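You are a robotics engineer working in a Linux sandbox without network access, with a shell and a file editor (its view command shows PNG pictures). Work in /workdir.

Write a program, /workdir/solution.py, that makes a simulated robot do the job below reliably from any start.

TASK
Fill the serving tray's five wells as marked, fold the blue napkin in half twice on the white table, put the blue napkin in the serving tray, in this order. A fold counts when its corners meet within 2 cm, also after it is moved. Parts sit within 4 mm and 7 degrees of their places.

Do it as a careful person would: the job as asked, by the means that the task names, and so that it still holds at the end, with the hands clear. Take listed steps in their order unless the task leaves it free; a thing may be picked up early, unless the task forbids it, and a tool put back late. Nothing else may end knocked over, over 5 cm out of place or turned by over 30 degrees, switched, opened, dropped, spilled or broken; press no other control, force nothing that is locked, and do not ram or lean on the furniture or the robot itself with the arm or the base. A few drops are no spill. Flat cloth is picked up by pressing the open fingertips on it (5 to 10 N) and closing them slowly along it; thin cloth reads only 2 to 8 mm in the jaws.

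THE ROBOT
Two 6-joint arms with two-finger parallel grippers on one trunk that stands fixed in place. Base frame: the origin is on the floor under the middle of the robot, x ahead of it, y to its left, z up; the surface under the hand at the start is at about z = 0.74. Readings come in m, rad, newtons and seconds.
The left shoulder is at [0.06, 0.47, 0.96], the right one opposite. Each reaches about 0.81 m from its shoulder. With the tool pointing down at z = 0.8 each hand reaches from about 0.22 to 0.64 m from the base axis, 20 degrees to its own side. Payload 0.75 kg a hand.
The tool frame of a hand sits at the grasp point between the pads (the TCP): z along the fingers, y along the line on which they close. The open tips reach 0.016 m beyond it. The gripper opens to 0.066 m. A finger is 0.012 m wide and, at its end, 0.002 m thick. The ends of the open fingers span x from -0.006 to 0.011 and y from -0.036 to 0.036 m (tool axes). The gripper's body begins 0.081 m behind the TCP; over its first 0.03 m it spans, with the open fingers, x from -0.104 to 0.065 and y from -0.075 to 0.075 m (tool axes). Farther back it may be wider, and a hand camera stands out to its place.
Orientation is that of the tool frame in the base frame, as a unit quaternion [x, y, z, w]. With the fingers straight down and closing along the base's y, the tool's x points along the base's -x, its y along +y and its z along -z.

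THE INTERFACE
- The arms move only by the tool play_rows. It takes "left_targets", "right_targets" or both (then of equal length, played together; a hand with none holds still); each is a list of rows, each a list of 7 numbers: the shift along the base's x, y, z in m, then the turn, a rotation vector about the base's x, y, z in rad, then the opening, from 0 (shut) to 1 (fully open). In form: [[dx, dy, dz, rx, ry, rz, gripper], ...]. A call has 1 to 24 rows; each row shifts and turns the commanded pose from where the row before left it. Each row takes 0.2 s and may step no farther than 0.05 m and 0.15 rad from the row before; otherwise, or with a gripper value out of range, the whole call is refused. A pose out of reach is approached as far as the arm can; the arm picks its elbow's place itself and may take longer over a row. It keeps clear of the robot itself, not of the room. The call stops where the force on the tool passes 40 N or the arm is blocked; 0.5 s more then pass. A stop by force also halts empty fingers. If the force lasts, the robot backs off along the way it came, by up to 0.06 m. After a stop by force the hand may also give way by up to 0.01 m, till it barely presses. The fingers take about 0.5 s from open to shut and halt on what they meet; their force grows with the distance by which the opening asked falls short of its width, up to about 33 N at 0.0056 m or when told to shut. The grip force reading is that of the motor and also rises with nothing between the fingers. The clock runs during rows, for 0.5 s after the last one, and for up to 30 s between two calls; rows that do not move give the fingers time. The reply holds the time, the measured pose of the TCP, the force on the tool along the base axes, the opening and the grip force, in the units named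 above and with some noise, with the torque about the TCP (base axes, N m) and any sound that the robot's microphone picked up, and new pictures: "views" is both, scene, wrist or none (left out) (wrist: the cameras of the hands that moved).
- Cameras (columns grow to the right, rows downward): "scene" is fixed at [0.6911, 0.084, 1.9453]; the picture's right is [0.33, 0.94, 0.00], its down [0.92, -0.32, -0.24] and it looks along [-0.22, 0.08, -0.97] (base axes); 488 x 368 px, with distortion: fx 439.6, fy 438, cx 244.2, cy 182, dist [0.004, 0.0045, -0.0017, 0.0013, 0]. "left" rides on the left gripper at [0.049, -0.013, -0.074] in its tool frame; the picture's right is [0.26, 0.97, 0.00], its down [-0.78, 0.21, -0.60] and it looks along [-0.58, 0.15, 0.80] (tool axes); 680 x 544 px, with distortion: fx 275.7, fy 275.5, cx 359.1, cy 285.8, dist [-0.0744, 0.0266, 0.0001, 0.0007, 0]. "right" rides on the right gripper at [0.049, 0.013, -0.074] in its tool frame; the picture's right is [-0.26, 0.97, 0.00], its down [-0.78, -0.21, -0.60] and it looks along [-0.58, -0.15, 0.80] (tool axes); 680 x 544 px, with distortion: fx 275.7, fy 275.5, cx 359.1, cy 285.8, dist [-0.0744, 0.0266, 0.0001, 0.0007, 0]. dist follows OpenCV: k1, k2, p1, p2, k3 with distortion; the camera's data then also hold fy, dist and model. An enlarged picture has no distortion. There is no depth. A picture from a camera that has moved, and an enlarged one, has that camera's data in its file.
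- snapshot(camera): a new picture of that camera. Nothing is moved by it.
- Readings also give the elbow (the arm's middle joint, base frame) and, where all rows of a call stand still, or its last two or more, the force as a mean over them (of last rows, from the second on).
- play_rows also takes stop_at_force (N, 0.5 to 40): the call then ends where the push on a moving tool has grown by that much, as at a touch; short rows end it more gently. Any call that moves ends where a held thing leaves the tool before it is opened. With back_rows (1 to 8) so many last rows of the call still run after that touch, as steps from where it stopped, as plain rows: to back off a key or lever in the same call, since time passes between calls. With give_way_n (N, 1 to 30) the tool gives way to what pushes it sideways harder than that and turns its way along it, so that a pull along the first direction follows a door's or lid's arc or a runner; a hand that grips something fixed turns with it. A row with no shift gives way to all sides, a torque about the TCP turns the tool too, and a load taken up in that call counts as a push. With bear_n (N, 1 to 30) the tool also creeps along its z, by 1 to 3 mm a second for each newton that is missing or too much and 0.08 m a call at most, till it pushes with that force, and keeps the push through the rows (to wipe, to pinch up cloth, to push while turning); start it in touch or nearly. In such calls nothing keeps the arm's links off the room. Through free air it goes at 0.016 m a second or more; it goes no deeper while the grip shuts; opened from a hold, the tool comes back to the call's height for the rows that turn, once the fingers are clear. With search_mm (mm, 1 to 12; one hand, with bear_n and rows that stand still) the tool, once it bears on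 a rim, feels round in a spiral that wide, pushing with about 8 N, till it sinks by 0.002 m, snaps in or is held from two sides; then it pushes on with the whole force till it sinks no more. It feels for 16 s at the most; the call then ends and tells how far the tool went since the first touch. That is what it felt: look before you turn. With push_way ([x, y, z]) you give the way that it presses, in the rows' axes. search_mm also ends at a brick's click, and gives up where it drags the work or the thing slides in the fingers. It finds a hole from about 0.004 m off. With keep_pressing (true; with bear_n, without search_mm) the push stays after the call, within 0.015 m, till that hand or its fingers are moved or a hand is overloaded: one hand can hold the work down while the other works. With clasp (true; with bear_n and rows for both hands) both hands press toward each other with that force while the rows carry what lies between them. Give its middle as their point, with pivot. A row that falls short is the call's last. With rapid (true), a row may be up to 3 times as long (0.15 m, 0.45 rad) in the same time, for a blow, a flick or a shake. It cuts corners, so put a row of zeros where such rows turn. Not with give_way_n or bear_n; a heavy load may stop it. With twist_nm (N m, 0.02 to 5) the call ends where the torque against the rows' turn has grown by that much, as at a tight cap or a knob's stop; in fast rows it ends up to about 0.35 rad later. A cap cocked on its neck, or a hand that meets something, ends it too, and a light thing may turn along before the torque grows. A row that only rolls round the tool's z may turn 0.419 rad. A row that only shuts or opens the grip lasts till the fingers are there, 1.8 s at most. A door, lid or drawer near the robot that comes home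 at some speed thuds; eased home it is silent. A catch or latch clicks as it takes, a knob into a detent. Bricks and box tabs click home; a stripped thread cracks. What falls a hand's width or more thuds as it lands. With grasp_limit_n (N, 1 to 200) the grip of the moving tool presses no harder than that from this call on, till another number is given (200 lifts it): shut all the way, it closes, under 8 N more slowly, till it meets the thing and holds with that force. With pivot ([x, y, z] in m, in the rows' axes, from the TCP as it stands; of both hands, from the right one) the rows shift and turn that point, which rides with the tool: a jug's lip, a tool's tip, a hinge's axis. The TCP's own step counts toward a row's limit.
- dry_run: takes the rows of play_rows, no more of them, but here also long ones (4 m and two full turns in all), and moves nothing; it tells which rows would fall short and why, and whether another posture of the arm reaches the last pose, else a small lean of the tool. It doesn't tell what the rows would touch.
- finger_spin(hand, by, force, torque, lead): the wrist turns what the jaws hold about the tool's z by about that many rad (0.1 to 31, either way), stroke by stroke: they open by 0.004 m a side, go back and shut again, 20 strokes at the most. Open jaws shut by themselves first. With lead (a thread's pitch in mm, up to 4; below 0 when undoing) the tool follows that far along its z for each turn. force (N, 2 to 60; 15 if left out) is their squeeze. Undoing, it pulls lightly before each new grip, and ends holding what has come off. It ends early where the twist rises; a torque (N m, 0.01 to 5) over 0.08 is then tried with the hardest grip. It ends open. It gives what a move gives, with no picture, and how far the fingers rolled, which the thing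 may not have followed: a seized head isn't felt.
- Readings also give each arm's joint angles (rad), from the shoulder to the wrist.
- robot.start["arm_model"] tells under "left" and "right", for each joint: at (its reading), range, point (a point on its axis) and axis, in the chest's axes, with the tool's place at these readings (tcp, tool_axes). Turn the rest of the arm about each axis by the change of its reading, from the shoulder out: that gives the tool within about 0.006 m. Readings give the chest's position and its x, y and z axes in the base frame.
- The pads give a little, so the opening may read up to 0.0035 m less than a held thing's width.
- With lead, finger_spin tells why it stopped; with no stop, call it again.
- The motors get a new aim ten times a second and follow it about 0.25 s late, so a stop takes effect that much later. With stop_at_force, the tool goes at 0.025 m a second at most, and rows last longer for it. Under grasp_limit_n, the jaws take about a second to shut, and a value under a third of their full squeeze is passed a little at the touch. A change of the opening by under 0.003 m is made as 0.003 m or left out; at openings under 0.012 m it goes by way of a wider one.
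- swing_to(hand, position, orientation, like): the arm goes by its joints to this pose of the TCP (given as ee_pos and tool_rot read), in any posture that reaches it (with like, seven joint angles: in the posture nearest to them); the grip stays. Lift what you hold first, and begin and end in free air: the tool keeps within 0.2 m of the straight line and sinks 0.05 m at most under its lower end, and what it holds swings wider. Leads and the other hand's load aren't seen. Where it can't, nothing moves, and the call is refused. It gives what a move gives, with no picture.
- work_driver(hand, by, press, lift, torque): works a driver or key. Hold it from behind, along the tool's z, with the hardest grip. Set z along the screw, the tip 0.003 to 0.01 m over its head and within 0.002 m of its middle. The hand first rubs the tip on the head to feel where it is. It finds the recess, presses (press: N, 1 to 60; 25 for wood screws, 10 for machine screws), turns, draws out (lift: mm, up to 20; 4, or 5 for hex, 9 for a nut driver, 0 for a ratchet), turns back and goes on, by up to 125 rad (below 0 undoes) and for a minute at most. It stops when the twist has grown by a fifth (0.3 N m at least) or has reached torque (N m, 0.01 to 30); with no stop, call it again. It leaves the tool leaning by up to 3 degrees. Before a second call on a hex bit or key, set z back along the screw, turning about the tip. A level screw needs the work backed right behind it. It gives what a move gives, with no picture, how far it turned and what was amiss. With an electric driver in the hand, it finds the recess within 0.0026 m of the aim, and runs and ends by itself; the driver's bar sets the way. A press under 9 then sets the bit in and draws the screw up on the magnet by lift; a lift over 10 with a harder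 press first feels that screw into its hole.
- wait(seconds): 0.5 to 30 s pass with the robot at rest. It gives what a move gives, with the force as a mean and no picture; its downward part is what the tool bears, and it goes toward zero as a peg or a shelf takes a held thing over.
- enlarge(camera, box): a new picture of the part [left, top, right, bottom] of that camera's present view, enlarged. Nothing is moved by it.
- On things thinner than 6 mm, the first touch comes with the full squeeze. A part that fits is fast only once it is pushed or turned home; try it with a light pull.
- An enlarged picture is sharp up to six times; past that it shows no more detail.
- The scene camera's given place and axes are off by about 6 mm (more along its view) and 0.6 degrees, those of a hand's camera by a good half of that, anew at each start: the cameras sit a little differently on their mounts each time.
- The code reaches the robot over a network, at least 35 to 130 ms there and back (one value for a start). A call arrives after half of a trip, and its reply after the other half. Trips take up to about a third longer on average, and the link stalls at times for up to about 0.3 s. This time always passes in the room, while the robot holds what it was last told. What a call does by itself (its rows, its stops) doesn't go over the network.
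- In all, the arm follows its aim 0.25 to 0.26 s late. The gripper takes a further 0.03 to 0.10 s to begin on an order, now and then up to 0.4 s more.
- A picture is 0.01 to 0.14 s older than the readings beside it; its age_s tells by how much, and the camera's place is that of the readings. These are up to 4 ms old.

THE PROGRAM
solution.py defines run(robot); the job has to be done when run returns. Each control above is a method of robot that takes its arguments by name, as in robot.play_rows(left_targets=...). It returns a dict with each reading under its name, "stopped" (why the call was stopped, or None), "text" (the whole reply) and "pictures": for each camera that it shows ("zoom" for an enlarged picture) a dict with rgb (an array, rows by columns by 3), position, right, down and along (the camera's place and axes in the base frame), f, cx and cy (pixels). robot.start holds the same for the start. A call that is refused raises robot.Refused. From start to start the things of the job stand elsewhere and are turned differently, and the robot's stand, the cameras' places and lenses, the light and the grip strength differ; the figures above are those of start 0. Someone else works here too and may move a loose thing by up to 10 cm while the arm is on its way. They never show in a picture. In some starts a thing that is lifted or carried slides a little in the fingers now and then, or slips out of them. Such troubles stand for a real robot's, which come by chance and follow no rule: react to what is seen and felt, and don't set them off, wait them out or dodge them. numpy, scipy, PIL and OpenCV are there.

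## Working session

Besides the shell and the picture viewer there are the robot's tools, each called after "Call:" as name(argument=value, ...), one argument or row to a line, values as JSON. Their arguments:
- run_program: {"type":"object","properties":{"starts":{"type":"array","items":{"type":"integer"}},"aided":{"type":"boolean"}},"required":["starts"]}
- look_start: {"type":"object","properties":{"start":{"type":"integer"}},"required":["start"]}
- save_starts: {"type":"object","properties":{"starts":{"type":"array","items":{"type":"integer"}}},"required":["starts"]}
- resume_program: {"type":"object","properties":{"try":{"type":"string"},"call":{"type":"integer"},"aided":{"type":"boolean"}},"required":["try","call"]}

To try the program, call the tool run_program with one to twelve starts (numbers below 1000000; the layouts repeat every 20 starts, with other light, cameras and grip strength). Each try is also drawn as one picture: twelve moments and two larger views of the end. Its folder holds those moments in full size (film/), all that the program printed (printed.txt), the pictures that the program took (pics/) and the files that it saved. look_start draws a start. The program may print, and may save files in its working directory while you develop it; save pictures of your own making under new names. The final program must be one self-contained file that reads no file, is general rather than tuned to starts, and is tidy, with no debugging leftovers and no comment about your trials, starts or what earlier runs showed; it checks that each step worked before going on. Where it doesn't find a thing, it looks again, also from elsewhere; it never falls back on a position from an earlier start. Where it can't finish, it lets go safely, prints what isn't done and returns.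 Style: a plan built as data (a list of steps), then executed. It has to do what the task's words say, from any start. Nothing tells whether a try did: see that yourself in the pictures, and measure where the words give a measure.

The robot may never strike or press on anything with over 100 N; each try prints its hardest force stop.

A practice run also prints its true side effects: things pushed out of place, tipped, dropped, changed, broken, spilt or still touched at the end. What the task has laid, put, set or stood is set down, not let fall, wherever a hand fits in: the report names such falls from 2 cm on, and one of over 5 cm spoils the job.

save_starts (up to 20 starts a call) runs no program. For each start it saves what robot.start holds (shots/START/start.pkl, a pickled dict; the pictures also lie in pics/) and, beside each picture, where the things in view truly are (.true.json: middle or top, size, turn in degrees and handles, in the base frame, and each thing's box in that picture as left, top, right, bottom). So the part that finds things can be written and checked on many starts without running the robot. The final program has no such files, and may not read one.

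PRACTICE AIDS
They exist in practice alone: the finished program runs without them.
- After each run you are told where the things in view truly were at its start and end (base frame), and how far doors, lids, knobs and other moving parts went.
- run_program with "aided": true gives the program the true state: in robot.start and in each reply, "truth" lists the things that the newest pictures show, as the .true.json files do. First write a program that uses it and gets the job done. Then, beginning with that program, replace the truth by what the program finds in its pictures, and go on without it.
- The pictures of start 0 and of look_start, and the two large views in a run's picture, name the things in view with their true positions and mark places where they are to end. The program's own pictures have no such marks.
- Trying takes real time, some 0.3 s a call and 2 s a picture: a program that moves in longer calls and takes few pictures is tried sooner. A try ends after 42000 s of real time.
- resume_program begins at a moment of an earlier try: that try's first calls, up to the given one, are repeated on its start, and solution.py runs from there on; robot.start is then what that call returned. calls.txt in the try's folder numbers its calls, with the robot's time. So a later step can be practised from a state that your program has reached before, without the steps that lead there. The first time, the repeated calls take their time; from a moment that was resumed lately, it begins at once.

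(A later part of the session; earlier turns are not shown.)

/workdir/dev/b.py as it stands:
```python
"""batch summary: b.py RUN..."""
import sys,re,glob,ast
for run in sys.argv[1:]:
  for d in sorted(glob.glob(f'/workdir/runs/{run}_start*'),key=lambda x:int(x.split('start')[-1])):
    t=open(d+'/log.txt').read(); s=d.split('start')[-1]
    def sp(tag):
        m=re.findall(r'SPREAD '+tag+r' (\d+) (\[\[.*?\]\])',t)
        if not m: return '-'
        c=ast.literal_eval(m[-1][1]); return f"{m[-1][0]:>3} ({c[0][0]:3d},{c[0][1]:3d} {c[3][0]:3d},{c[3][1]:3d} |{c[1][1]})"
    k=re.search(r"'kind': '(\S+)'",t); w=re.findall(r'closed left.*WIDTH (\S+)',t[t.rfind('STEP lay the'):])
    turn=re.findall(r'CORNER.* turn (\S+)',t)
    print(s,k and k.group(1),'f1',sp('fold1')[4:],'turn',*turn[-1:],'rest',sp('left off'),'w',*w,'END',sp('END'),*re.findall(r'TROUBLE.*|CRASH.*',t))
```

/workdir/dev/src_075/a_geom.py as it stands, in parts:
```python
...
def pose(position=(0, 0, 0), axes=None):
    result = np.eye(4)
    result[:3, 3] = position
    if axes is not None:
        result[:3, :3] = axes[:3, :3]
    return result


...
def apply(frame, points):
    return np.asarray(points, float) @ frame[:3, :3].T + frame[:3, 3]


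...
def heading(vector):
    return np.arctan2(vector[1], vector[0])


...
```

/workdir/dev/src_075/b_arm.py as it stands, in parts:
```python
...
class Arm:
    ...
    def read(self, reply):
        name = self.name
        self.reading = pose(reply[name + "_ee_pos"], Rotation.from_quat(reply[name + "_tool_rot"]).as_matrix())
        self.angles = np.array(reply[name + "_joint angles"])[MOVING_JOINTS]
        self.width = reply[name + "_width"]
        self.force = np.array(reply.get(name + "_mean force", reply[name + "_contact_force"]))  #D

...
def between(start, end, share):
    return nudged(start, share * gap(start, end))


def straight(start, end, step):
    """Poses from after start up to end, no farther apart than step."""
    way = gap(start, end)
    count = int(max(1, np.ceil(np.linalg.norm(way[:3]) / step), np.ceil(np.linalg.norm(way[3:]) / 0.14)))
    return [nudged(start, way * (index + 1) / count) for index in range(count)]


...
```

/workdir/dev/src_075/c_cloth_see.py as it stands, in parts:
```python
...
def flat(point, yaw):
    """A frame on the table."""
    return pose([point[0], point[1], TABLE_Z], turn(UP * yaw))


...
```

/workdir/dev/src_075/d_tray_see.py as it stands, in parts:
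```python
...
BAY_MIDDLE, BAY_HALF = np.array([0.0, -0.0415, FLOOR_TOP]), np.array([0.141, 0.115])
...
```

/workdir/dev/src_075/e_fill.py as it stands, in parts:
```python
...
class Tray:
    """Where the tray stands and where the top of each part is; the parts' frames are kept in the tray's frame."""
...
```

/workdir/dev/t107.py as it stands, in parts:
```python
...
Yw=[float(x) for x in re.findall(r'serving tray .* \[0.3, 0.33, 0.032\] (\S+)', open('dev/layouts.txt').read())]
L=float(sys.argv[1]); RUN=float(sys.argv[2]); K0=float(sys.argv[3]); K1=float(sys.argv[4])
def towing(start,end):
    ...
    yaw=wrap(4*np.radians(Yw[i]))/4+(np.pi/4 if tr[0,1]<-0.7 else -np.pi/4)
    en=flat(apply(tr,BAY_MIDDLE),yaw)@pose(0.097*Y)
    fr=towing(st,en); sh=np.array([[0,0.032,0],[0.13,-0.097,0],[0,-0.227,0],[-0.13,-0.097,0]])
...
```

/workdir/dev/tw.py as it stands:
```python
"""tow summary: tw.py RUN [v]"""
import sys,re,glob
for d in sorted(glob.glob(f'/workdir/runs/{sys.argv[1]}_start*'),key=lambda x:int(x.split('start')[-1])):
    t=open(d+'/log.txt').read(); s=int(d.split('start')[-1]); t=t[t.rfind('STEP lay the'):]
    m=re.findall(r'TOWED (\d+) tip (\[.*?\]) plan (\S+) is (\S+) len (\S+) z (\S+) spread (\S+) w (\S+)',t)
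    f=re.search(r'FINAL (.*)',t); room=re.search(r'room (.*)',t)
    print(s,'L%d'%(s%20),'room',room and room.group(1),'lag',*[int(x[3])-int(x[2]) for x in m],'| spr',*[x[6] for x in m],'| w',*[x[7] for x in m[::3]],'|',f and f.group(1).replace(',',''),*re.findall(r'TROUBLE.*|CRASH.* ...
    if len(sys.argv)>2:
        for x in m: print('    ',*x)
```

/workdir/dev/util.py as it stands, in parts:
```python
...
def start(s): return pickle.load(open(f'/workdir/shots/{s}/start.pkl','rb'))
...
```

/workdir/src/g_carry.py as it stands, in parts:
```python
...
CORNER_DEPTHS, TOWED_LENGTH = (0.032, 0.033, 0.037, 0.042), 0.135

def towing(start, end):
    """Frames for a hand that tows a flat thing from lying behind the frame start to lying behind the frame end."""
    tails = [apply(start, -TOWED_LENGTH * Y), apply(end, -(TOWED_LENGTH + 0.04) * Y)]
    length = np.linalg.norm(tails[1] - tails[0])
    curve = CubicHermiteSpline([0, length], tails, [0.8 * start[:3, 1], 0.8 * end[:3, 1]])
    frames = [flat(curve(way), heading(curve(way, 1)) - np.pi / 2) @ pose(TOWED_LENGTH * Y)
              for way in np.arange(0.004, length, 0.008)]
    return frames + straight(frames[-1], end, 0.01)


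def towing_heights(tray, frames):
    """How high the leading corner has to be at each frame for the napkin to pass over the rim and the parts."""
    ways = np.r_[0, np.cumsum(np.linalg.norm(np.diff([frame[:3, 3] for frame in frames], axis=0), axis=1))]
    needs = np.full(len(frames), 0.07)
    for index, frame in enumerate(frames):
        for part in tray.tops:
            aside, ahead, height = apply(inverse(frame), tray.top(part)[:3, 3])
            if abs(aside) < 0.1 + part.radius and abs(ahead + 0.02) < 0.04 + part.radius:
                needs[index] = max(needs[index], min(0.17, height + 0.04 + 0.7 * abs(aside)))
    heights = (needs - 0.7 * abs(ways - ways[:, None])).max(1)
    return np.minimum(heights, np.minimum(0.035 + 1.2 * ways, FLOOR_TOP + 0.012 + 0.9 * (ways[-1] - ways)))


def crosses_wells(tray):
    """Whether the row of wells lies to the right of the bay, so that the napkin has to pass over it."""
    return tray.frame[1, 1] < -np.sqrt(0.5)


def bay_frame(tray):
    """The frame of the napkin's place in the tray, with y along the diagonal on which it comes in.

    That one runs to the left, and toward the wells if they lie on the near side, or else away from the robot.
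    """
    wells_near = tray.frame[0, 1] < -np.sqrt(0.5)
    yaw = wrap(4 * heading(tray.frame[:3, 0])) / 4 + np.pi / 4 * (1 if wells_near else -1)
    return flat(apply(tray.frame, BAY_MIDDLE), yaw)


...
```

Call:
run_program(
  starts=[300,305,319,311,301,302,309,303,367,314,313,318],
  aided=true,
)

```text
start 300: the program ran to its end; ended at 566 s after 269 calls; force stops 0; side effects: none; picture: runs/076_start300/film.png
truly, at the start (base frame, m): serving tray middle [0.568, 0.34, 0.756], turned 86.0 degrees; juice glass middle [0.585, 0.424, 0.786], turned 86.0 degrees; green dip pot middle [0.676, 0.372, 0.769], turned 86.0 degrees; yellow butter pot middle [0.668, 0.272, 0.767], turned 86.0 degrees; white salt shaker middle [0.571, 0.245, 0.773], turned 86.0 degrees; black pepper shaker middle [0.578, 0.329, 0.773], turned 86.0 degrees; blue napkin middle [0.445, -0.02, 0.74], its own corners [[0.261, 0.169, 0.741], [0.259, -0.194, 0.741], [0.62, -0.203, 0.741], [0.622, 0.161, 0.741]], 100% lying open; white table top [0.52, 0.13, 0.74], turned -90.0 degrees; serving tray top [0.61, 0.337, 0.746], turned 86.0 degrees
truly, at the end (base frame, m): serving tray middle [0.568, 0.34, 0.756], turned 86.0 degrees; juice glass middle [0.431, 0.239, 0.798], turned 62.0 degrees; green dip pot middle [0.437, 0.306, 0.781], turned 50.0 degrees; yellow butter pot middle [0.442, 0.369, 0.779], turned 102.0 degrees; white salt shaker middle [0.445, 0.422, 0.785], turned 29.0 degrees; black pepper shaker middle [0.449, 0.47, 0.785], turned 118.0 degrees; blue napkin middle [0.635, 0.348, 0.75], its own corners [[0.727, 0.279, 0.776], [0.728, 0.279, 0.775], [0.724, 0.278, 0.77], [0.721, 0.277, 0.767]], 26% lying open; white table top [0.52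, 0.13, 0.74], turned -90.0 degrees; serving tray top [0.61, 0.337, 0.746], turned 86.0 degrees; yellow screw cap middle [0.28, -0.493, 0.757], turned 0.0 degrees; red screw cap middle [0.28, -0.428, 0.757], turned 0.0 degrees; blue screw cap middle [0.28, -0.558, 0.757], turned 0.0 degrees; white dripper middle [0.355, -0.501, 0.76], turned 0.0 degrees; white dripper middle [0.355, -0.453, 0.76], turned 0.0 degrees; white dripper middle [0.355, -0.549, 0.76], turned 0.0 degrees; green screw cap middle [0.28, -0.623, 0.757], turned 0.0 degrees
Trying again: an arm was stopped on its way (stopped in row 5 (left hand): the held thing left the tool; the commanded pose is now the measured one).
The salt shaker has fallen over.
The salt shaker has fallen over.
The salt shaker has fallen over.
The salt shaker has fallen over.
The salt shaker has fallen over.
Trying again: the pepper shaker or the tray has moved.

start 305: the program ran to its end; ended at 521 s after 259 calls; force stops 0; side effects: none; picture: runs/076_start305/film.png
truly, at the start (base frame, m): serving tray middle [0.476, 0.392, 0.756], turned 81.0 degrees; juice glass middle [0.499, 0.475, 0.786], turned 81.0 degrees; green dip pot middle [0.586, 0.416, 0.769], turned 81.0 degrees; yellow butter pot middle [0.57, 0.317, 0.767], turned 81.0 degrees; white salt shaker middle [0.471, 0.297, 0.773], turned 81.0 degrees; black pepper shaker middle [0.484, 0.381, 0.773], turned 81.0 degrees; blue napkin middle [0.479, -0.053, 0.74], its own corners [[0.296, 0.136, 0.741], [0.293, -0.227, 0.741], [0.653, -0.236, 0.741], [0.656, 0.127, 0.741]], 100% lying open; white table top [0.57, 0.13, 0.74], turned -90.0 degrees; serving tray top [0.517, 0.386, 0.746], turned 81.0 degrees
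truly, at the end (base frame, m): serving tray middle [0.473, 0.393, 0.756], turned 81.0 degrees; juice glass middle [0.329, 0.304, 0.798], turned 111.0 degrees; green dip pot middle [0.339, 0.372, 0.781], turned 44.0 degrees; yellow butter pot middle [0.351, 0.433, 0.779], turned 94.0 degrees; white salt shaker middle [0.359, 0.486, 0.785], turned 106.0 degrees; black pepper shaker middle [0.366, 0.532, 0.785], turned 102.0 degrees; blue napkin middle [0.527, 0.38, 0.749], its own corners [[0.609, 0.283, 0.747], [0.616, 0.295, 0.747], [0.609, 0.296, 0.748], [0.601, 0.283, 0.747]], 26% lying open; white table top [0.57, 0.13, 0.74], turned -90.0 degrees; serving tray top [0.514, 0.386, 0.746], turned 81.0 degrees; yellow screw cap middle [0.33, -0.493, 0.757], turned 0.0 degrees; red screw cap middle [0.33, -0.428, 0.757], turned 0.0 degrees; blue screw cap middle [0.33, -0.558, 0.757], turned 0.0 degrees; green screw cap middle [0.33, -0.623, 0.757], turned 0.0 degrees; white dripper middle [0.405, -0.501, 0.76], turned 0.0 degrees; white dripper middle [0.405, -0.453, 0.76], turned 0.0 degrees; white dripper middle [0.405, -0.549, 0.76], turned 0.0 degrees
Trying again: the butter pot or the tray has moved.
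Trying again: an arm was stopped on its way (stopped in row 7 (left hand): the held thing left the tool; the commanded pose is now the measured one).
The juice glass has fallen over.
Trying again: the juice glass or the tray has moved.
Trying again: an arm was stopped on its way (stopped in row 6 (left hand): the held thing left the tool; the commanded pose is now the measured one).
Trying again: the juice glass or the tray has moved.

start 319: the program ran to its end; ended at 373 s after 190 calls; force stops 0; side effects: none; picture: runs/076_start319/film.png
truly, at the start (base frame, m): serving tray middle [0.567, 0.369, 0.756], turned 71.0 degrees; juice glass middle [0.604, 0.446, 0.786], turned 71.0 degrees; green dip pot middle [0.679, 0.372, 0.769], turned 71.0 degrees; yellow butter pot middle [0.646, 0.278, 0.767], turned 71.0 degrees; white salt shaker middle [0.545, 0.276, 0.773], turned 71.0 degrees; black pepper shaker middle [0.573, 0.356, 0.773], turned 71.0 degrees; blue napkin middle [0.527, -0.059, 0.74], its own corners [[0.355, 0.141, 0.741], [0.331, -0.221, 0.741], [0.69, -0.252, 0.741], [0.714, 0.11, 0.741]], 100% lying open; white table top [0.57, 0.13, 0.74], turned -90.0 degrees; serving tray top [0.606, 0.356, 0.746], turned 71.0 degrees; red screw cap middle [0.33, -0.428, 0.757], turned 0.0 degrees
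truly, at the end (base frame, m): serving tray middle [0.567, 0.369, 0.756], turned 71.0 degrees; juice glass middle [0.407, 0.306, 0.798], turned 47.0 degrees; green dip pot middle [0.431, 0.372, 0.781], turned 26.0 degrees; yellow butter pot middle [0.452, 0.43, 0.779], turned 86.0 degrees; white salt shaker middle [0.471, 0.48, 0.785], turned 96.0 degrees; black pepper shaker middle [0.486, 0.524, 0.785], turned 150.0 degrees; blue napkin middle [0.624, 0.355, 0.749], its own corners [[0.688, 0.254, 0.757], [0.694, 0.256, 0.759], [0.691, 0.252, 0.759], [0.683, 0.255, 0.753]], 27% lying open; white table top [0.57, 0.13, 0.74], turned -90.0 degrees; serving tray top [0.606, 0.356, 0.746], turned 71.0 degrees; yellow screw cap middle [0.33, -0.493, 0.757], turned 0.0 degrees; blue screw cap middle [0.33, -0.558, 0.757], turned 0.0 degrees; red screw cap middle [0.33, -0.428, 0.757], turned 0.0 degrees; green screw cap middle [0.33, -0.623, 0.757], turned 0.0 degrees; white dripper middle [0.405, -0.549, 0.76], turned 0.0 degrees; white dripper middle [0.405, -0.453, 0.76], turned 0.0 degrees; white dripper middle [0.405, -0.597, 0.76], turned 0.0 degrees
Trying again: the butter pot or the tray has moved.
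Trying again: the pepper shaker or the tray has moved.

start 311: the program ran to its end; ended at 373 s after 190 calls; force stops 0; side effects: none; picture: runs/076_start311/film.png
truly, at the start (base frame, m): serving tray middle [0.527, 0.384, 0.756], turned 85.0 degrees; juice glass middle [0.544, 0.468, 0.786], turned 85.0 degrees; green dip pot middle [0.635, 0.415, 0.769], turned 85.0 degrees; yellow butter pot middle [0.627, 0.316, 0.767], turned 85.0 degrees; white salt shaker middle [0.529, 0.289, 0.773], turned 85.0 degrees; black pepper shaker middle [0.536, 0.373, 0.773], turned 85.0 degrees; blue napkin middle [0.467, -0.003, 0.74], its own corners [[0.259, 0.158, 0.741], [0.308, -0.202, 0.741], [0.665, -0.159, 0.741], [0.616, 0.201, 0.741]], 100% lying open; white table top [0.52, 0.18, 0.74], turned -90.0 degrees; serving tray top [0.569, 0.381, 0.746], turned 85.0 degrees; red screw cap middle [0.28, -0.378, 0.757], turned 0.0 degrees
truly, at the end (base frame, m): serving tray middle [0.531, 0.383, 0.756], turned 85.0 degrees; juice glass middle [0.393, 0.282, 0.798], turned 62.0 degrees; green dip pot middle [0.399, 0.35, 0.781], turned 95.0 degrees; yellow butter pot middle [0.405, 0.414, 0.779], turned 74.0 degrees; white salt shaker middle [0.41, 0.466, 0.785], turned 110.0 degrees; black pepper shaker middle [0.412, 0.513, 0.785], turned 98.0 degrees; blue napkin middle [0.568, 0.375, 0.75], its own corners [[0.636, 0.273, 0.748], [0.645, 0.277, 0.748], [0.639, 0.277, 0.748], [0.63, 0.273, 0.748]], 26% lying open; white table top [0.52, 0.18, 0.74], turned -90.0 degrees; serving tray top [0.572, 0.38, 0.746], turned 85.0 degrees; blue screw cap middle [0.28, -0.508, 0.757], turned 0.0 degrees; yellow screw cap middle [0.28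, -0.443, 0.757], turned 0.0 degrees; green screw cap middle [0.28, -0.573, 0.757], turned 0.0 degrees; white dripper middle [0.355, -0.499, 0.76], turned 0.0 degrees; white dripper middle [0.355, -0.451, 0.76], turned 0.0 degrees; white dripper middle [0.355, -0.547, 0.76], turned 0.0 degrees; red screw cap middle [0.28, -0.378, 0.757], turned 0.0 degrees
Trying again: the butter pot or the tray has moved.
Trying again: the dip pot or the tray has moved.

start 301: the program ran to its end; ended at 498 s after 257 calls; force stops 0; side effects: none; picture: runs/076_start301/film.png
truly, at the start (base frame, m): serving tray middle [0.503, 0.396, 0.756], turned -98.0 degrees; juice glass middle [0.481, 0.313, 0.786], turned -98.0 degrees; green dip pot middle [0.393, 0.371, 0.769], turned -98.0 degrees; yellow butter pot middle [0.407, 0.47, 0.767], turned -98.0 degrees; white salt shaker middle [0.506, 0.492, 0.773], turned -98.0 degrees; black pepper shaker middle [0.494, 0.407, 0.773], turned -98.0 degrees; blue napkin middle [0.485, -0.081, 0.74], its own corners [[0.329, 0.131, 0.741], [0.28, -0.227, 0.741], [0.633, -0.286, 0.741], [0.685, 0.074, 0.741]], 100% lying open; white table top [0.52, 0.13, 0.74], turned -90.0 degrees; serving tray top [0.462, 0.402, 0.746], turned -98.0 degrees
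truly, at the end (base frame, m): serving tray middle [0.504, 0.396, 0.756], turned -98.0 degrees; juice glass middle [0.647, 0.49, 0.798], turned -128.0 degrees; green dip pot middle [0.636, 0.421, 0.781], turned -99.0 degrees; yellow butter pot middle [0.63, 0.358, 0.779], turned -99.0 degrees; white salt shaker middle [0.622, 0.306, 0.785], turned -108.0 degrees; black pepper shaker middle [0.614, 0.259, 0.785], turned -118.0 degrees; blue napkin middle [0.469, 0.392, 0.749], its own corners [[0.376, 0.308, 0.749], [0.376, 0.311, 0.747], [0.377, 0.313, 0.748], [0.378, 0.319, 0.749]], 26% lying open; white table top [0.52, 0.13, 0.74], turned -90.0 degrees; serving tray top [0.463, 0.402, 0.746], turned -98.0 degrees; yellow screw cap middle [0.28, -0.493, 0.757], turned 0.0 degrees; blue screw cap middle [0.28, -0.558, 0.757], turned 0.0 degrees; red screw cap middle [0.28, -0.428, 0.757], turned 0.0 degrees; white dripper middle [0.355, -0.501, 0.76], turned 0.0 degrees; white dripper middle [0.355, -0.549, 0.76], turned 0.0 degrees; green screw cap middle [0.28, -0.623, 0.757], turned 0.0 degrees; white dripper middle [0.355, -0.453, 0.76], turned 0.0 degrees
Trying again: the juice glass or the tray has moved.
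Trying again: the juice glass or the tray has moved.
Trying again: the juice glass or the tray has moved.
Trying again: the juice glass or the tray has moved.

start 302: the program ran to its end; ended at 447 s after 249 calls; force stops 3, the hardest at 40 N; side effects: none; picture: runs/076_start302/film.png
truly, at the start (base frame, m): serving tray middle [0.565, 0.343, 0.756], turned -88.0 degrees; juice glass middle [0.557, 0.258, 0.786], turned -88.0 degrees; green dip pot middle [0.461, 0.3, 0.769], turned -88.0 degrees; yellow butter pot middle [0.458, 0.4, 0.767], turned -88.0 degrees; white salt shaker middle [0.552, 0.438, 0.773], turned -88.0 degrees; black pepper shaker middle [0.554, 0.353, 0.773], turned -88.0 degrees; blue napkin middle [0.442, -0.074, 0.74], its own corners [[0.27, 0.125, 0.741], [0.247, -0.237, 0.741], [0.606, -0.266, 0.741], [0.628, 0.096, 0.741]], 100% lying open; white table top [0.52, 0.13, 0.74], turned -90.0 degrees; serving tray top [0.523, 0.342, 0.746], turned -88.0 degrees
truly, at the end (base frame, m): serving tray middle [0.565, 0.343, 0.756], turned -88.0 degrees; juice glass middle [0.689, 0.459, 0.798], turned -77.0 degrees; green dip pot middle [0.691, 0.39, 0.781], turned -89.0 degrees; yellow butter pot middle [0.692, 0.328, 0.779], turned 45.0 degrees; white salt shaker middle [0.694, 0.274, 0.785], turned -116.0 degrees; black pepper shaker middle [0.697, 0.226, 0.785], turned -124.0 degrees; blue napkin middle [0.524, 0.335, 0.749], its own corners [[0.441, 0.246, 0.749], [0.436, 0.24, 0.747], [0.438, 0.244, 0.748], [0.44, 0.257, 0.749]], 26% lying open; white table top [0.52, 0.13, 0.74], turned -90.0 degrees; serving tray top [0.523, 0.342, 0.746], turned -88.0 degrees; yellow screw cap middle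 [0.28, -0.493, 0.757], turned 0.0 degrees; blue screw cap middle [0.28, -0.558, 0.757], turned 0.0 degrees; red screw cap middle [0.28, -0.428, 0.757], turned 0.0 degrees; white dripper middle [0.355, -0.501, 0.76], turned 0.0 degrees; white dripper middle [0.355, -0.549, 0.76], turned 0.0 degrees; white dripper middle [0.355, -0.453, 0.76], turned 0.0 degrees; green screw cap middle [0.28, -0.623, 0.757], turned 0.0 degrees
Trying again: the butter pot or the tray has moved.
Trying again: the pepper shaker is caught on the rim.
Trying again: the juice glass or the tray has moved.

start 309: the program ran to its end; ended at 438 s after 240 calls; force stops 0; side effects: none; picture: runs/076_start309/film.png
truly, at the start (base frame, m): serving tray middle [0.446, 0.347, 0.756], turned -91.0 degrees; juice glass middle [0.434, 0.262, 0.786], turned -91.0 degrees; green dip pot middle [0.34, 0.309, 0.769], turned -91.0 degrees; yellow butter pot middle [0.342, 0.409, 0.767], turned -91.0 degrees; white salt shaker middle [0.438, 0.442, 0.773], turned -91.0 degrees; black pepper shaker middle [0.436, 0.357, 0.773], turned -91.0 degrees; blue napkin middle [0.462, -0.107, 0.74], its own corners [[0.293, 0.095, 0.741], [0.264, -0.267, 0.741], [0.623, -0.302, 0.741], [0.651, 0.06, 0.741]], 100% lying open; white table top [0.52, 0.08, 0.74], turned -90.0 degrees; serving tray top [0.405, 0.348, 0.746], turned -91.0 degrees
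truly, at the end (base frame, m): serving tray middle [0.446, 0.347, 0.756], turned -91.0 degrees; juice glass middle [0.577, 0.456, 0.798], turned -60.0 degrees; green dip pot middle [0.575, 0.387, 0.781], turned -91.0 degrees; yellow butter pot middle [0.575, 0.324, 0.779], turned -89.0 degrees; white salt shaker middle [0.572, 0.271, 0.785], turned -127.0 degrees; black pepper shaker middle [0.571, 0.223, 0.785], turned -101.0 degrees; blue napkin middle [0.402, 0.346, 0.749], its own corners [[0.314, 0.253, 0.75], [0.317, 0.26, 0.747], [0.322, 0.263, 0.748], [0.308, 0.267, 0.748]], 26% lying open; white table top [0.52, 0.08, 0.74], turned -90.0 degrees; serving tray top [0.405, 0.348, 0.746], turned -91.0 degrees; red screw cap middle [0.28, -0.478, 0.757], turned 0.0 degrees; yellow screw cap middle [0.28, -0.543, 0.757], turned 0.0 degrees; white dripper middle [0.355, -0.503, 0.76], turned 0.0 degrees; blue screw cap middle [0.28, -0.608, 0.757], turned 0.0 degrees; white dripper middle [0.355, -0.551, 0.76], turned 0.0 degrees; white dripper middle [0.355, -0.599, 0.76], turned 0.0 degrees; dripper stand middle [0.355, -0.575, 0.748], turned -90.0 degrees
Trying again: the salt shaker or the tray has moved.
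Trying again: the salt shaker is caught on the rim.
Trying again: an arm was stopped on its way (stopped in row 6 (left hand): the held thing left the tool; the commanded pose is now the measured one).

start 303: the program ran to its end; ended at 290 s after 159 calls; force stops 0; side effects: none; picture: runs/076_start303/film.png
truly, at the start (base frame, m): serving tray middle [0.558, 0.372, 0.756], turned -77.0 degrees; juice glass middle [0.567, 0.287, 0.786], turned -77.0 degrees; green dip pot middle [0.464, 0.31, 0.769], turned -77.0 degrees; yellow butter pot middle [0.442, 0.408, 0.767], turned -77.0 degrees; white salt shaker middle [0.527, 0.463, 0.773], turned -77.0 degrees; black pepper shaker middle [0.546, 0.38, 0.773], turned -77.0 degrees; blue napkin middle [0.495, -0.02, 0.74], its own corners [[0.311, 0.169, 0.741], [0.309, -0.194, 0.741], [0.67, -0.203, 0.741], [0.672, 0.161, 0.741]], 100% lying open; white table top [0.57, 0.13, 0.74], turned -90.0 degrees; serving tray top [0.517, 0.363, 0.746], turned -77.0 degrees
truly, at the end (base frame, m): serving tray middle [0.558, 0.372, 0.756], turned -77.0 degrees; juice glass middle [0.659, 0.51, 0.798], turned -54.0 degrees; green dip pot middle [0.674, 0.441, 0.781], turned -68.0 degrees; yellow butter pot middle [0.687, 0.381, 0.779], turned 54.0 degrees; white salt shaker middle [0.697, 0.329, 0.785], turned -107.0 degrees; black pepper shaker middle [0.708, 0.282, 0.785], turned -76.0 degrees; blue napkin middle [0.533, 0.347, 0.749], its own corners [[0.482, 0.232, 0.747], [0.492, 0.229, 0.747], [0.491, 0.235, 0.748], [0.48, 0.243, 0.748]], 26% lying open; white table top [0.57, 0.13, 0.74], turned -90.0 degrees; serving tray top [0.517, 0.363, 0.746], turned -77.0 degrees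; yellow screw cap middle [0.33, -0.493, 0.757], turned 0.0 degrees; blue screw cap middle [0.33, -0.558, 0.757], turned 0.0 degrees; red screw cap middle [0.33, -0.428, 0.757], turned 0.0 degrees; green screw cap middle [0.33, -0.623, 0.757], turned 0.0 degrees; white dripper middle [0.405, -0.501, 0.76], turned 0.0 degrees; white dripper middle [0.405, -0.453, 0.76], turned 0.0 degrees; white dripper middle [0.405, -0.549, 0.76], turned 0.0 degrees

start 367: the program ran to its end; ended at 292 s after 154 calls; force stops 0; side effects: none; picture: runs/076_start367/film.png
truly, at the start (base frame, m): serving tray middle [0.461, 0.385, 0.756], turned 177.0 degrees; juice glass middle [0.377, 0.399, 0.786], turned 177.0 degrees; green dip pot middle [0.427, 0.492, 0.769], turned 177.0 degrees; yellow butter pot middle [0.526, 0.487, 0.767], turned 177.0 degrees; white salt shaker middle [0.557, 0.39, 0.773], turned 177.0 degrees; black pepper shaker middle [0.472, 0.394, 0.773], turned 177.0 degrees; blue napkin middle [0.481, -0.078, 0.74], its own corners [[0.306, 0.119, 0.741], [0.288, -0.244, 0.741], [0.647, -0.268, 0.741], [0.665, 0.094, 0.741]], 100% lying open; white table top [0.57, 0.13, 0.74], turned -90.0 degrees; serving tray top [0.463, 0.426, 0.746], turned 177.0 degrees
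truly, at the end (base frame, m): serving tray middle [0.461, 0.385, 0.756], turned 177.0 degrees; juice glass middle [0.566, 0.251, 0.798], turned 165.0 degrees; green dip pot middle [0.498, 0.254, 0.781], turned 142.0 degrees; yellow butter pot middle [0.435, 0.259, 0.779], turned 151.0 degrees; white salt shaker middle [0.383, 0.261, 0.785], turned 152.0 degrees; black pepper shaker middle [0.333, 0.263, 0.785], turned 142.0 degrees; blue napkin middle [0.456, 0.429, 0.749], its own corners [[0.355, 0.362, 0.749], [0.353, 0.353, 0.747], [0.352, 0.362, 0.748], [0.356, 0.373, 0.749]], 27% lying open; white table top [0.57, 0.13, 0.74], turned -90.0 degrees; serving tray top [0.463, 0.426, 0.746], turned 177.0 degrees; yellow screw cap middle [0.33, -0.493, 0.757], turned 0.0 degrees; red screw cap middle [0.33, -0.428, 0.757], turned 0.0 degrees; blue screw cap middle [0.33, -0.558, 0.757], turned 0.0 degrees; green screw cap middle [0.33, -0.623, 0.757], turned 0.0 degrees; white dripper middle [0.405, -0.501, 0.76], turned 0.0 degrees; white dripper middle [0.405, -0.549, 0.76], turned 0.0 degrees; dripper stand middle [0.405, -0.525, 0.748], turned -90.0 degrees

start 314: the program ran to its end; ended at 455 s after 254 calls; force stops 0; side effects: none; picture: runs/076_start314/film.png
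truly, at the start (base frame, m): serving tray middle [0.528, 0.38, 0.756], turned -174.0 degrees; juice glass middle [0.442, 0.38, 0.786], turned -174.0 degrees; green dip pot middle [0.476, 0.48, 0.769], turned -174.0 degrees; yellow butter pot middle [0.576, 0.491, 0.767], turned -174.0 degrees; white salt shaker middle [0.621, 0.4, 0.773], turned -174.0 degrees; black pepper shaker middle [0.537, 0.391, 0.773], turned -174.0 degrees; blue napkin middle [0.434, -0.046, 0.74], its own corners [[0.232, 0.123, 0.741], [0.268, -0.239, 0.741], [0.627, -0.209, 0.741], [0.59, 0.152, 0.741]], 100% lying open; white table top [0.52, 0.13, 0.74], turned -90.0 degrees; serving tray top [0.523, 0.421, 0.746], turned -174.0 degrees
truly, at the end (base frame, m): serving tray middle [0.528, 0.38, 0.756], turned -174.0 degrees; juice glass middle [0.653, 0.264, 0.798], turned -174.0 degrees; green dip pot middle [0.584, 0.258, 0.781], turned 143.0 degrees; yellow butter pot middle [0.522, 0.251, 0.779], turned 162.0 degrees; white salt shaker middle [0.469, 0.245, 0.785], turned 64.0 degrees; black pepper shaker middle [0.422, 0.238, 0.785], turned 165.0 degrees; blue napkin middle [0.53, 0.405, 0.749], its own corners [[0.464, 0.301, 0.748], [0.459, 0.301, 0.747], [0.455, 0.305, 0.748], [0.46, 0.314, 0.749]], 27% lying open; white table top [0.52, 0.13, 0.74], turned -90.0 degrees; serving tray top [0.524, 0.421, 0.746], turned -174.0 degrees; yellow screw cap middle [0.28, -0.493, 0.757], turned 0.0 degrees; blue screw cap middle [0.28, -0.558, 0.757], turned 0.0 degrees; white dripper middle [0.355, -0.501, 0.76], turned 0.0 degrees; white dripper middle [0.355, -0.549, 0.76], turned 0.0 degrees; red screw cap middle [0.28, -0.428, 0.757], turned 0.0 degrees; green screw cap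 middle [0.28, -0.623, 0.757], turned 0.0 degrees; white dripper middle [0.355, -0.453, 0.76], turned 0.0 degrees
Trying again: the dip pot or the tray has moved.
Trying again: the juice glass is caught on the rim.
Trying again: the juice glass is caught on the rim.

start 313: the program ran to its end; ended at 304 s after 152 calls; force stops 0; side effects: none; picture: runs/076_start313/film.png
truly, at the start (base frame, m): serving tray middle [0.611, 0.399, 0.756], turned 2.0 degrees; juice glass middle [0.696, 0.392, 0.786], turned 2.0 degrees; green dip pot middle [0.655, 0.296, 0.769], turned 2.0 degrees; yellow butter pot middle [0.555, 0.292, 0.767], turned 2.0 degrees; white salt shaker middle [0.516, 0.385, 0.773], turned 2.0 degrees; black pepper shaker middle [0.601, 0.388, 0.773], turned 2.0 degrees; blue napkin middle [0.434, -0.015, 0.74], its own corners [[0.254, 0.178, 0.741], [0.245, -0.185, 0.741], [0.605, -0.201, 0.741], [0.614, 0.162, 0.741]], 100% lying open; white table top [0.52, 0.18, 0.74], turned -90.0 degrees; serving tray top [0.612, 0.357, 0.746], turned 2.0 degrees
truly, at the end (base frame, m): serving tray middle [0.611, 0.399, 0.756], turned 2.0 degrees; juice glass middle [0.493, 0.523, 0.798], turned -3.0 degrees; green dip pot middle [0.563, 0.525, 0.781], turned 45.0 degrees; yellow butter pot middle [0.625, 0.528, 0.779], turned 26.0 degrees; white salt shaker middle [0.678, 0.531, 0.785], turned -93.0 degrees; black pepper shaker middle [0.726, 0.53, 0.785], turned 21.0 degrees; blue napkin middle [0.599, 0.354, 0.75], its own corners [[0.509, 0.27, 0.748], [0.511, 0.266, 0.747], [0.508, 0.268, 0.747], [0.504, 0.282, 0.748]], 27% lying open; white table top [0.52, 0.18, 0.74], turned -90.0 degrees; serving tray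 top [0.612, 0.357, 0.746], turned 2.0 degrees; blue screw cap middle [0.28, -0.508, 0.757], turned 0.0 degrees; yellow screw cap middle [0.28, -0.443, 0.757], turned 0.0 degrees; green screw cap middle [0.28, -0.573, 0.757], turned 0.0 degrees; white dripper middle [0.355, -0.499, 0.76], turned 0.0 degrees; white dripper middle [0.355, -0.547, 0.76], turned 0.0 degrees; white dripper middle [0.355, -0.451, 0.76], turned 0.0 degrees; red screw cap middle [0.28, -0.378, 0.757], turned 0.0 degrees

start 318: the program ran to its end; ended at 332 s after 178 calls; force stops 0; side effects: none; picture: runs/076_start318/film.png
truly, at the start (base frame, m): serving tray middle [0.462, 0.382, 0.756], turned -13.0 degrees; juice glass middle [0.543, 0.354, 0.786], turned -13.0 degrees; green dip pot middle [0.478, 0.271, 0.769], turned -13.0 degrees; yellow butter pot middle [0.381, 0.293, 0.767], turned -13.0 degrees; white salt shaker middle [0.367, 0.393, 0.773], turned -13.0 degrees; black pepper shaker middle [0.45, 0.374, 0.773], turned -13.0 degrees; blue napkin middle [0.491, -0.081, 0.74], its own corners [[0.293, 0.093, 0.741], [0.32, -0.269, 0.741], [0.679, -0.249, 0.741], [0.652, 0.113, 0.741]], 100% lying open; white table top [0.57, 0.13, 0.74], turned -90.0 degrees; serving tray top [0.453, 0.342, 0.746], turned -13.0 degrees
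truly, at the end (base frame, m): serving tray middle [0.462, 0.382, 0.756], turned -13.0 degrees; juice glass middle [0.38, 0.532, 0.798], turned 11.0 degrees; green dip pot middle [0.447, 0.517, 0.781], turned 46.0 degrees; yellow butter pot middle [0.509, 0.503, 0.779], turned 37.0 degrees; white salt shaker middle [0.561, 0.49, 0.785], turned 15.0 degrees; black pepper shaker middle [0.606, 0.482, 0.785], turned -1.0 degrees; blue napkin middle [0.452, 0.334, 0.749], its own corners [[0.349, 0.265, 0.749], [0.348, 0.263, 0.747], [0.349, 0.267, 0.748], [0.352, 0.274, 0.749]], 26% lying open; white table top [0.57, 0.13, 0.74], turned -90.0 degrees; serving tray top [0.453, 0.342, 0.746], turned -13.0 degrees; yellow screw cap middle [0.33, -0.493, 0.757], turned 0.0 degrees; blue screw cap middle [0.33, -0.558, 0.757], turned 0.0 degrees; red screw cap middle [0.33, -0.428, 0.757], turned 0.0 degrees; green screw cap middle [0.33, -0.623, 0.757], turned 0.0 degrees; white dripper middle [0.405, -0.501, 0.76], turned 0.0 degrees; white dripper middle [0.405, -0.453, 0.76], turned 0.0 degrees; white dripper middle [0.405, -0.549, 0.76], turned 0.0 degrees
Trying again: the butter pot or the tray has moved.
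```

```bash
cd /workdir; python3 dev/b.py 076; python3 dev/tw.py 076
```

```text
300 None f1 (  3,369 -12,364 |2) turn rest  12 (  8, -3  -4, -3 |2) w 3.5 END  11 (  1,  1  -5, -2 |0)
301 None f1 (  5,367  -6,362 |3) turn rest  12 (  7, -6  -2, -6 |2) w 4.1 END  11 (  0, -4   1,  7 |-1)
302 None f1 (  3,367 -12,363 |2) turn rest  10 (  4, -3  -6, -3 |2) w 4.0 END  18 (  4,  4   3, 15 |-2)
303 None f1 (  7,365 -13,363 |2) turn rest  14 (  6,-10  -6,-11 |1) w 3.2 END  19 (-10,  0 -12, 11 |-3)
305 None f1 (  0,371  -7,366 |3) turn rest  20 (  2,-16  -6,-16 |3) w 2.9 END  20 ( -4,-13 -12,-13 |-1)
309 None f1 (  3,368 -14,366 |1) turn rest  17 ( 10, -7  -5,-14 |1) w 4.2 END  16 ( -6, -9 -12,  6 |-2)
311 None f1 (  1,369  -8,364 |3) turn rest  12 (  1, -6  -7, -7 |2) w 4.2 END  16 ( -6, -4 -12, -4 |0)
313 None f1 (  6,367 -10,364 |2) turn rest  11 (  5, -2  -5, -6 |2) w 4.9 END  18 ( -1,  3  -6, 15 |-1)
314 None f1 (  2,364 -11,361 |2) turn rest   9 (  4,  2  -5,  1 |1) w 3.3 END  14 (  7, -2   3, 11 |-2)
318 None f1 (  5,368  -9,362 |2) turn rest  11 (  5, -3  -6, -2 |2) w 4.0 END  12 (  1,  0   4,  9 |-2)
319 None f1 (  1,366  -9,359 |3) turn rest   9 (  0, -4  -6, -4 |3) w 4.8 END  13 ( -5,  0 -10,  1 |2)
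367 None f1 (  4,367  -7,364 |2) turn rest   9 (  5,  0  -4, -1 |2) w 2.7 END  21 (  2,  5   3, 16 |-5)
300 L0 room 35 70 lag 0 1 11 29 25 23 15 | spr 10 10 10 10 12 11 12 | w 3.5 3.0 3.2 | seated 5 margins [44 -12] [21 37] sides [185 184] off [25 -10] turn 15
301 L1 room 37 70 lag 1 8 10 2 3 4 3 | spr 11 10 10 11 11 13 11 | w 4.1 2.9 3.5 | seated 5 margins [51 26] [36 12] sides [177 183] off [10 -1] turn 6
302 L2 room 36 70 lag 0 0 2 -5 -3 -1 0 | spr 12 12 12 13 18 17 18 | w 4.0 3.7 3.7 | seated 5 margins [54 20] [40 26] sides [181 188] off [2 -7] turn 2
303 L3 room 37 70 lag 2 6 9 9 8 11 11 | spr 15 15 16 14 19 17 18 | w 3.2 2.4 2.8 | seated 5 margins [62 27] [15 3] sides [178 188] off [21 -6] turn 11
305 L5 room 35 70 lag 3 0 0 7 8 8 6 | spr 20 19 19 19 19 19 19 | w 2.9 2.9 2.9 | seated 5 margins [39 0] [45 33] sides [185 187] off [7 -15] turn 6
309 L9 room 38 70 lag 1 3 0 -5 -3 -4 -2 | spr 17 17 17 17 16 17 16 | w 4.2 4.2 4.2 | seated 5 margins [47 19] [45 25] sides [190 184] off [-2 -4] turn 2
311 L11 room 34 70 lag 0 -14 -11 4 -2 -5 -5 | spr 14 13 13 14 18 15 16 | w 4.2 2.4 2.4 | seated 5 margins [40 23] [45 14] sides [187 192] off [-6 -1] turn -4
313 L13 room 33 70 lag -1 -4 -6 -6 -8 -6 -6 | spr 12 11 11 12 11 17 17 | w 4.9 1.8 1.8 | seated 5 margins [32 16] [59 23] sides [181 186] off [-7 -11] turn -4
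314 L14 room 35 170 lag 1 8 21 13 6 -1 4 | spr 9 9 10 11 18 15 13 | w 3.3 3.0 3.0 | seated 5 margins [42 36] [44 2] sides [184 181] off [13 -11] turn 5
318 L18 room 36 70 lag -1 4 5 -3 -2 -1 1 | spr 10 9 10 9 10 11 12 | w 4.0 3.6 3.7 | seated 5 margins [47 15] [49 30] sides [180 185] off [6 -7] turn 3
319 L19 room 36 70 lag 0 -2 4 17 13 13 8 | spr 10 12 12 12 14 15 13 | w 4.8 3.8 4.0 | seated 5 margins [39 0] [32 33] sides [184 191] off [13 -11] turn 8
367 L7 room 36 168 lag -2 1 8 -2 -16 -13 -8 | spr 8 9 9 13 23 16 22 | w 2.7 2.7 2.7 | seated 5 margins [55 10] [35 17] sides [184 193] off [-10 -3] turn -5
```

```bash
cd /workdir; python3 dev/tw.py 076 v | grep -A7 -E "^(300|319|303|311|367)" | cut -c1-110; cat dev/mont.py | head -20; ls runs/076_start300/pics | tail -30 | tr '\n' ' '
```

```text
300 L0 room 35 70 lag 0 1 11 29 25 23 15 | spr 10 10 10 10 12 11 12 | w 3.5 3.0 3.2 | seated 5 margins [44 -12
     0 [406, 41, 4] 143 143 207 2 10 3.5
     8 [557, 124, 79] 69 70 170 2 10 3.0
     16 [638, 156, 71] 49 60 178 2 10 3.0
     24 [701, 219, 68] 46 75 186 2 10 3.0
     32 [744, 297, 76] 55 80 184 1 12 3.0
     40 [674, 373, 70] 96 119 195 5 11 3.0
     48 [570, 390, 22] 130 145 204 32 12 3.2
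--
303 L3 room 37 70 lag 2 6 9 9 8 11 11 | spr 15 15 16 14 19 17 18 | w 3.2 2.4 2.8 | seated 5 margins [62 27] [1
     0 [386, 40, 3] 150 152 207 1 15 3.2
     7 [410, 120, 72] 120 126 176 1 15 2.4
     15 [426, 201, 71] 102 111 177 1 16 2.4
     23 [444, 281, 71] 90 99 192 1 14 2.4
     30 [473, 346, 72] 81 89 193 2 19 2.4
     37 [518, 393, 71] 67 78 185 21 17 2.4
     44 [568, 433, 20] 58 69 210 8 18 2.8
--
311 L11 room 34 70 lag 0 -14 -11 4 -2 -5 -5 | spr 14 13 13 14 18 15 16 | w 4.2 2.4 2.4 | seated 5 margins [40 
     0 [404, 54, 5] 139 139 204 2 14 4.2
     8 [524, 138, 73] 80 66 178 2 13 2.4
     17 [601, 190, 74] 58 47 176 2 13 2.4
     26 [660, 265, 72] 55 59 181 2 14 2.4
     35 [687, 356, 75] 66 64 179 21 18 2.4
     43 [611, 420, 69] 103 98 185 8 15 2.4
     51 [523, 441, 20] 130 125 204 8 16 2.4
--
319 L19 room 36 70 lag 0 -2 4 17 13 13 8 | spr 10 12 12 12 14 15 13 | w 4.8 3.8 4.0 | seated 5 margins [39 0] 
     0 [412, 74, 4] 139 139 205 2 10 4.8
     8 [540, 156, 74] 76 74 175 2 12 3.8
     16 [614, 195, 72] 55 59 175 2 12 3.8
     24 [674, 255, 73] 52 69 183 2 12 3.8
     32 [706, 333, 70] 59 72 187 2 14 3.8
     40 [665, 412, 70] 88 101 195 19 15 3.8
     48 [580, 454, 21] 116 124 208 16 13 4.0
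367 L7 room 36 168 lag -2 1 8 -2 -16 -13 -8 | spr 8 9 9 13 23 16 22 | w 2.7 2.7 2.7 | seated 5 margins [55 10]
     0 [395, 54, 5] 140 138 206 2 8 2.7
     9 [383, 125, 120] 125 126 132 2 9 2.7
     19 [356, 220, 160] 115 123 95 2 9 2.7
     29 [343, 321, 144] 105 103 156 2 13 2.7
     38 [363, 407, 82] 91 75 170 89 23 2.7
     47 [436, 458, 71] 64 51 185 25 16 2.7
     56 [523, 479, 20] 43 35 212 8 22 2.7
import sys,cv2,numpy as np
cols,w=int(sys.argv[1]),int(sys.argv[2]); T=[]
for f in sys.argv[3:]:
    r,n=f.split('/'); im=cv2.imread(f'/workdir/runs/{r.replace("_","_start")}/pics/{n if "_" in n else n+"_zoom"}.png'); im=cv2.resize(im,(w,int(w*im.shape[0]/im.shape[1])),interpolation=cv2.INTER_AREA)
    t=np.zeros((w,w,3),np.uint8); t[:min(w,im.shape[0])]=im[:w]; cv2.putText(t,f,(4,14),0,0.5,(0,0,255),1); T.append(t)
T+=[0*T[0]]*(-len(T)%cols); cv2.imwrite('/workdir/dev/t.png',np.vstack([np.hstack(T[i:i+cols]) for i in range(0,len(T),cols)]))
286_left.json 286_left.png 288_left.json 288_left.png 289_left.json 289_left.png 290_left.json 290_left.png 291_left.json 291_left.png 292_left.json 292_left.png 293_left.json 293_left.png 294_left.json 294_left.png 295_left.json 295_left.png 297_left.json 297_left.png 298_left.json 298_left.png 300_scene.json 300_scene.png 301_zoom.json 301_zoom.png 303_scene.json 303_scene.png 304_zoom.json 304_zoom.png 
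```

```bash
cd /workdir; python3 dev/mont.py 4 330 $(for s in 300 319 305 311 303 367 314 302; do echo 076_$s/$(ls runs/076_start$s/pics | grep zoom.png | tail -1 | cut -c1-3); done)
```

```text
(no output)
```

View /workdir/dev/t.png

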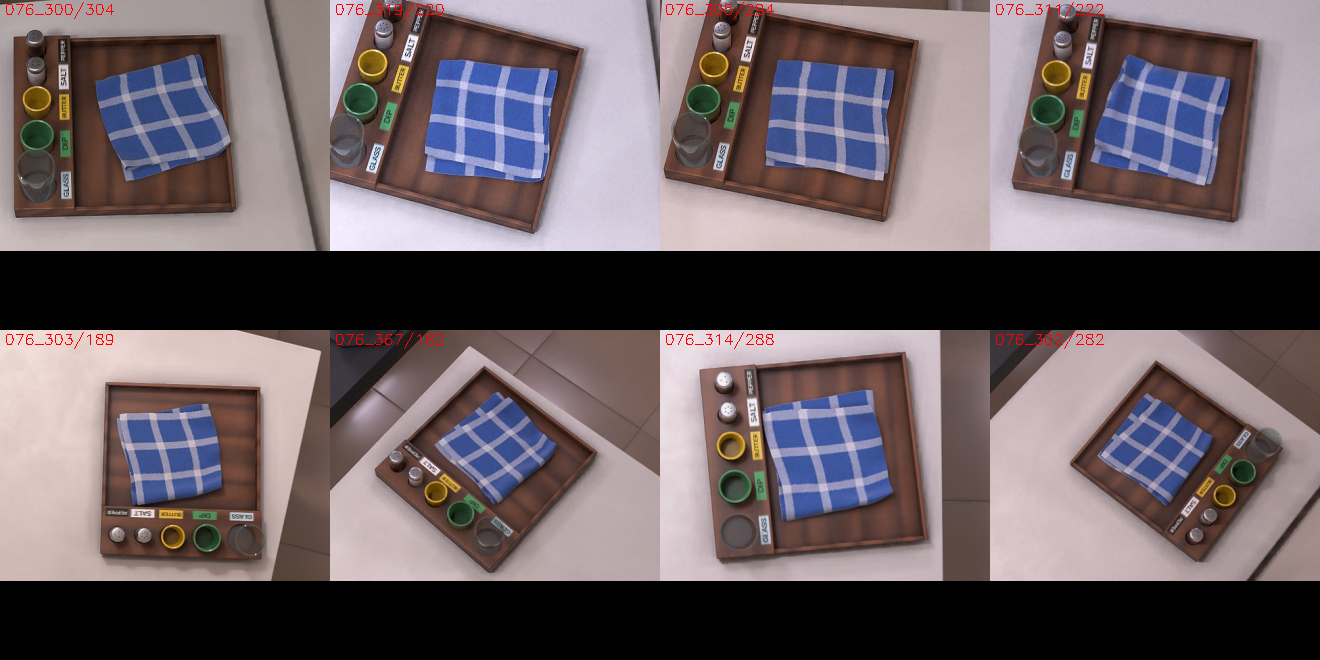

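```bash
cd /workdir; python3 - <<'E'
s=open('dev/t107.py').read()
a=s.index('def towing'); b=s.index('ims=[]')
s=s[:a]+s[b:]
s=s.replace("L=float(sys.argv[1]); RUN=float(sys.argv[2]); K0=float(sys.argv[3]); K1=float(sys.argv[4])","L=TOWED_LENGTH")
s=s.replace("en=flat(apply(tr,BAY_MIDDLE),yaw)@pose(0.097*Y)","ty=Tray(); ty.frame=tr; en=bay_frame(ty)@pose(0.1*Y)")
open('dev/t107.py','w').write(s)
s=open('src/g_carry.py').read()
a=s.index('def towing('); b=s.index('def towing_heights')
s=s[:a]+'''def towing(start, end):
    """Frames for a hand that tows a flat thing from lying behind the frame start to lying behind the frame end.

    Most of the turning is done at the two ends, so that the thing meets the rim squarely in between.
    """
    tails = [apply(start, -TOWED_LENGTH * Y), apply(end, -(TOWED_LENGTH + 0.02) * Y)]
    curve = CubicHermiteSpline([0, 1], tails, [0.13 * start[:3, 1], 0.13 * end[:3, 1]])
    frames = [start]
    for share in np.linspace(0, 1, 300):
        frame = flat(curve(share), heading(curve(share, 1)) - np.pi / 2) @ pose(TOWED_LENGTH * Y)
        if np.linalg.norm(frame[:3, 3] - frames[-1][:3, 3]) > 0.011:
            frames.append(frame)
    return frames[1:] + straight(frames[-1], end, 0.012)


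'''+s[b:]
s=s.replace('''or else away from the robot.
    """''','''or else away from the robot.
    A napkin that passes over the wells keeps away from the tall glass.
    """''')
s=s.replace("return flat(apply(tray.frame, BAY_MIDDLE), yaw)","return flat(apply(tray.frame, BAY_MIDDLE + 0.025 * X * crosses_wells(tray)), yaw)")
open('src/g_carry.py','w').write(s)
E
echo '{"gx":0.038,"dx":-0.003,"dy":-0.006,"short":-0.003,"tows":6}' > dev/V.json; dev/build.sh dev/e22.py; python3 dev/t107.py
```

```text
built
```

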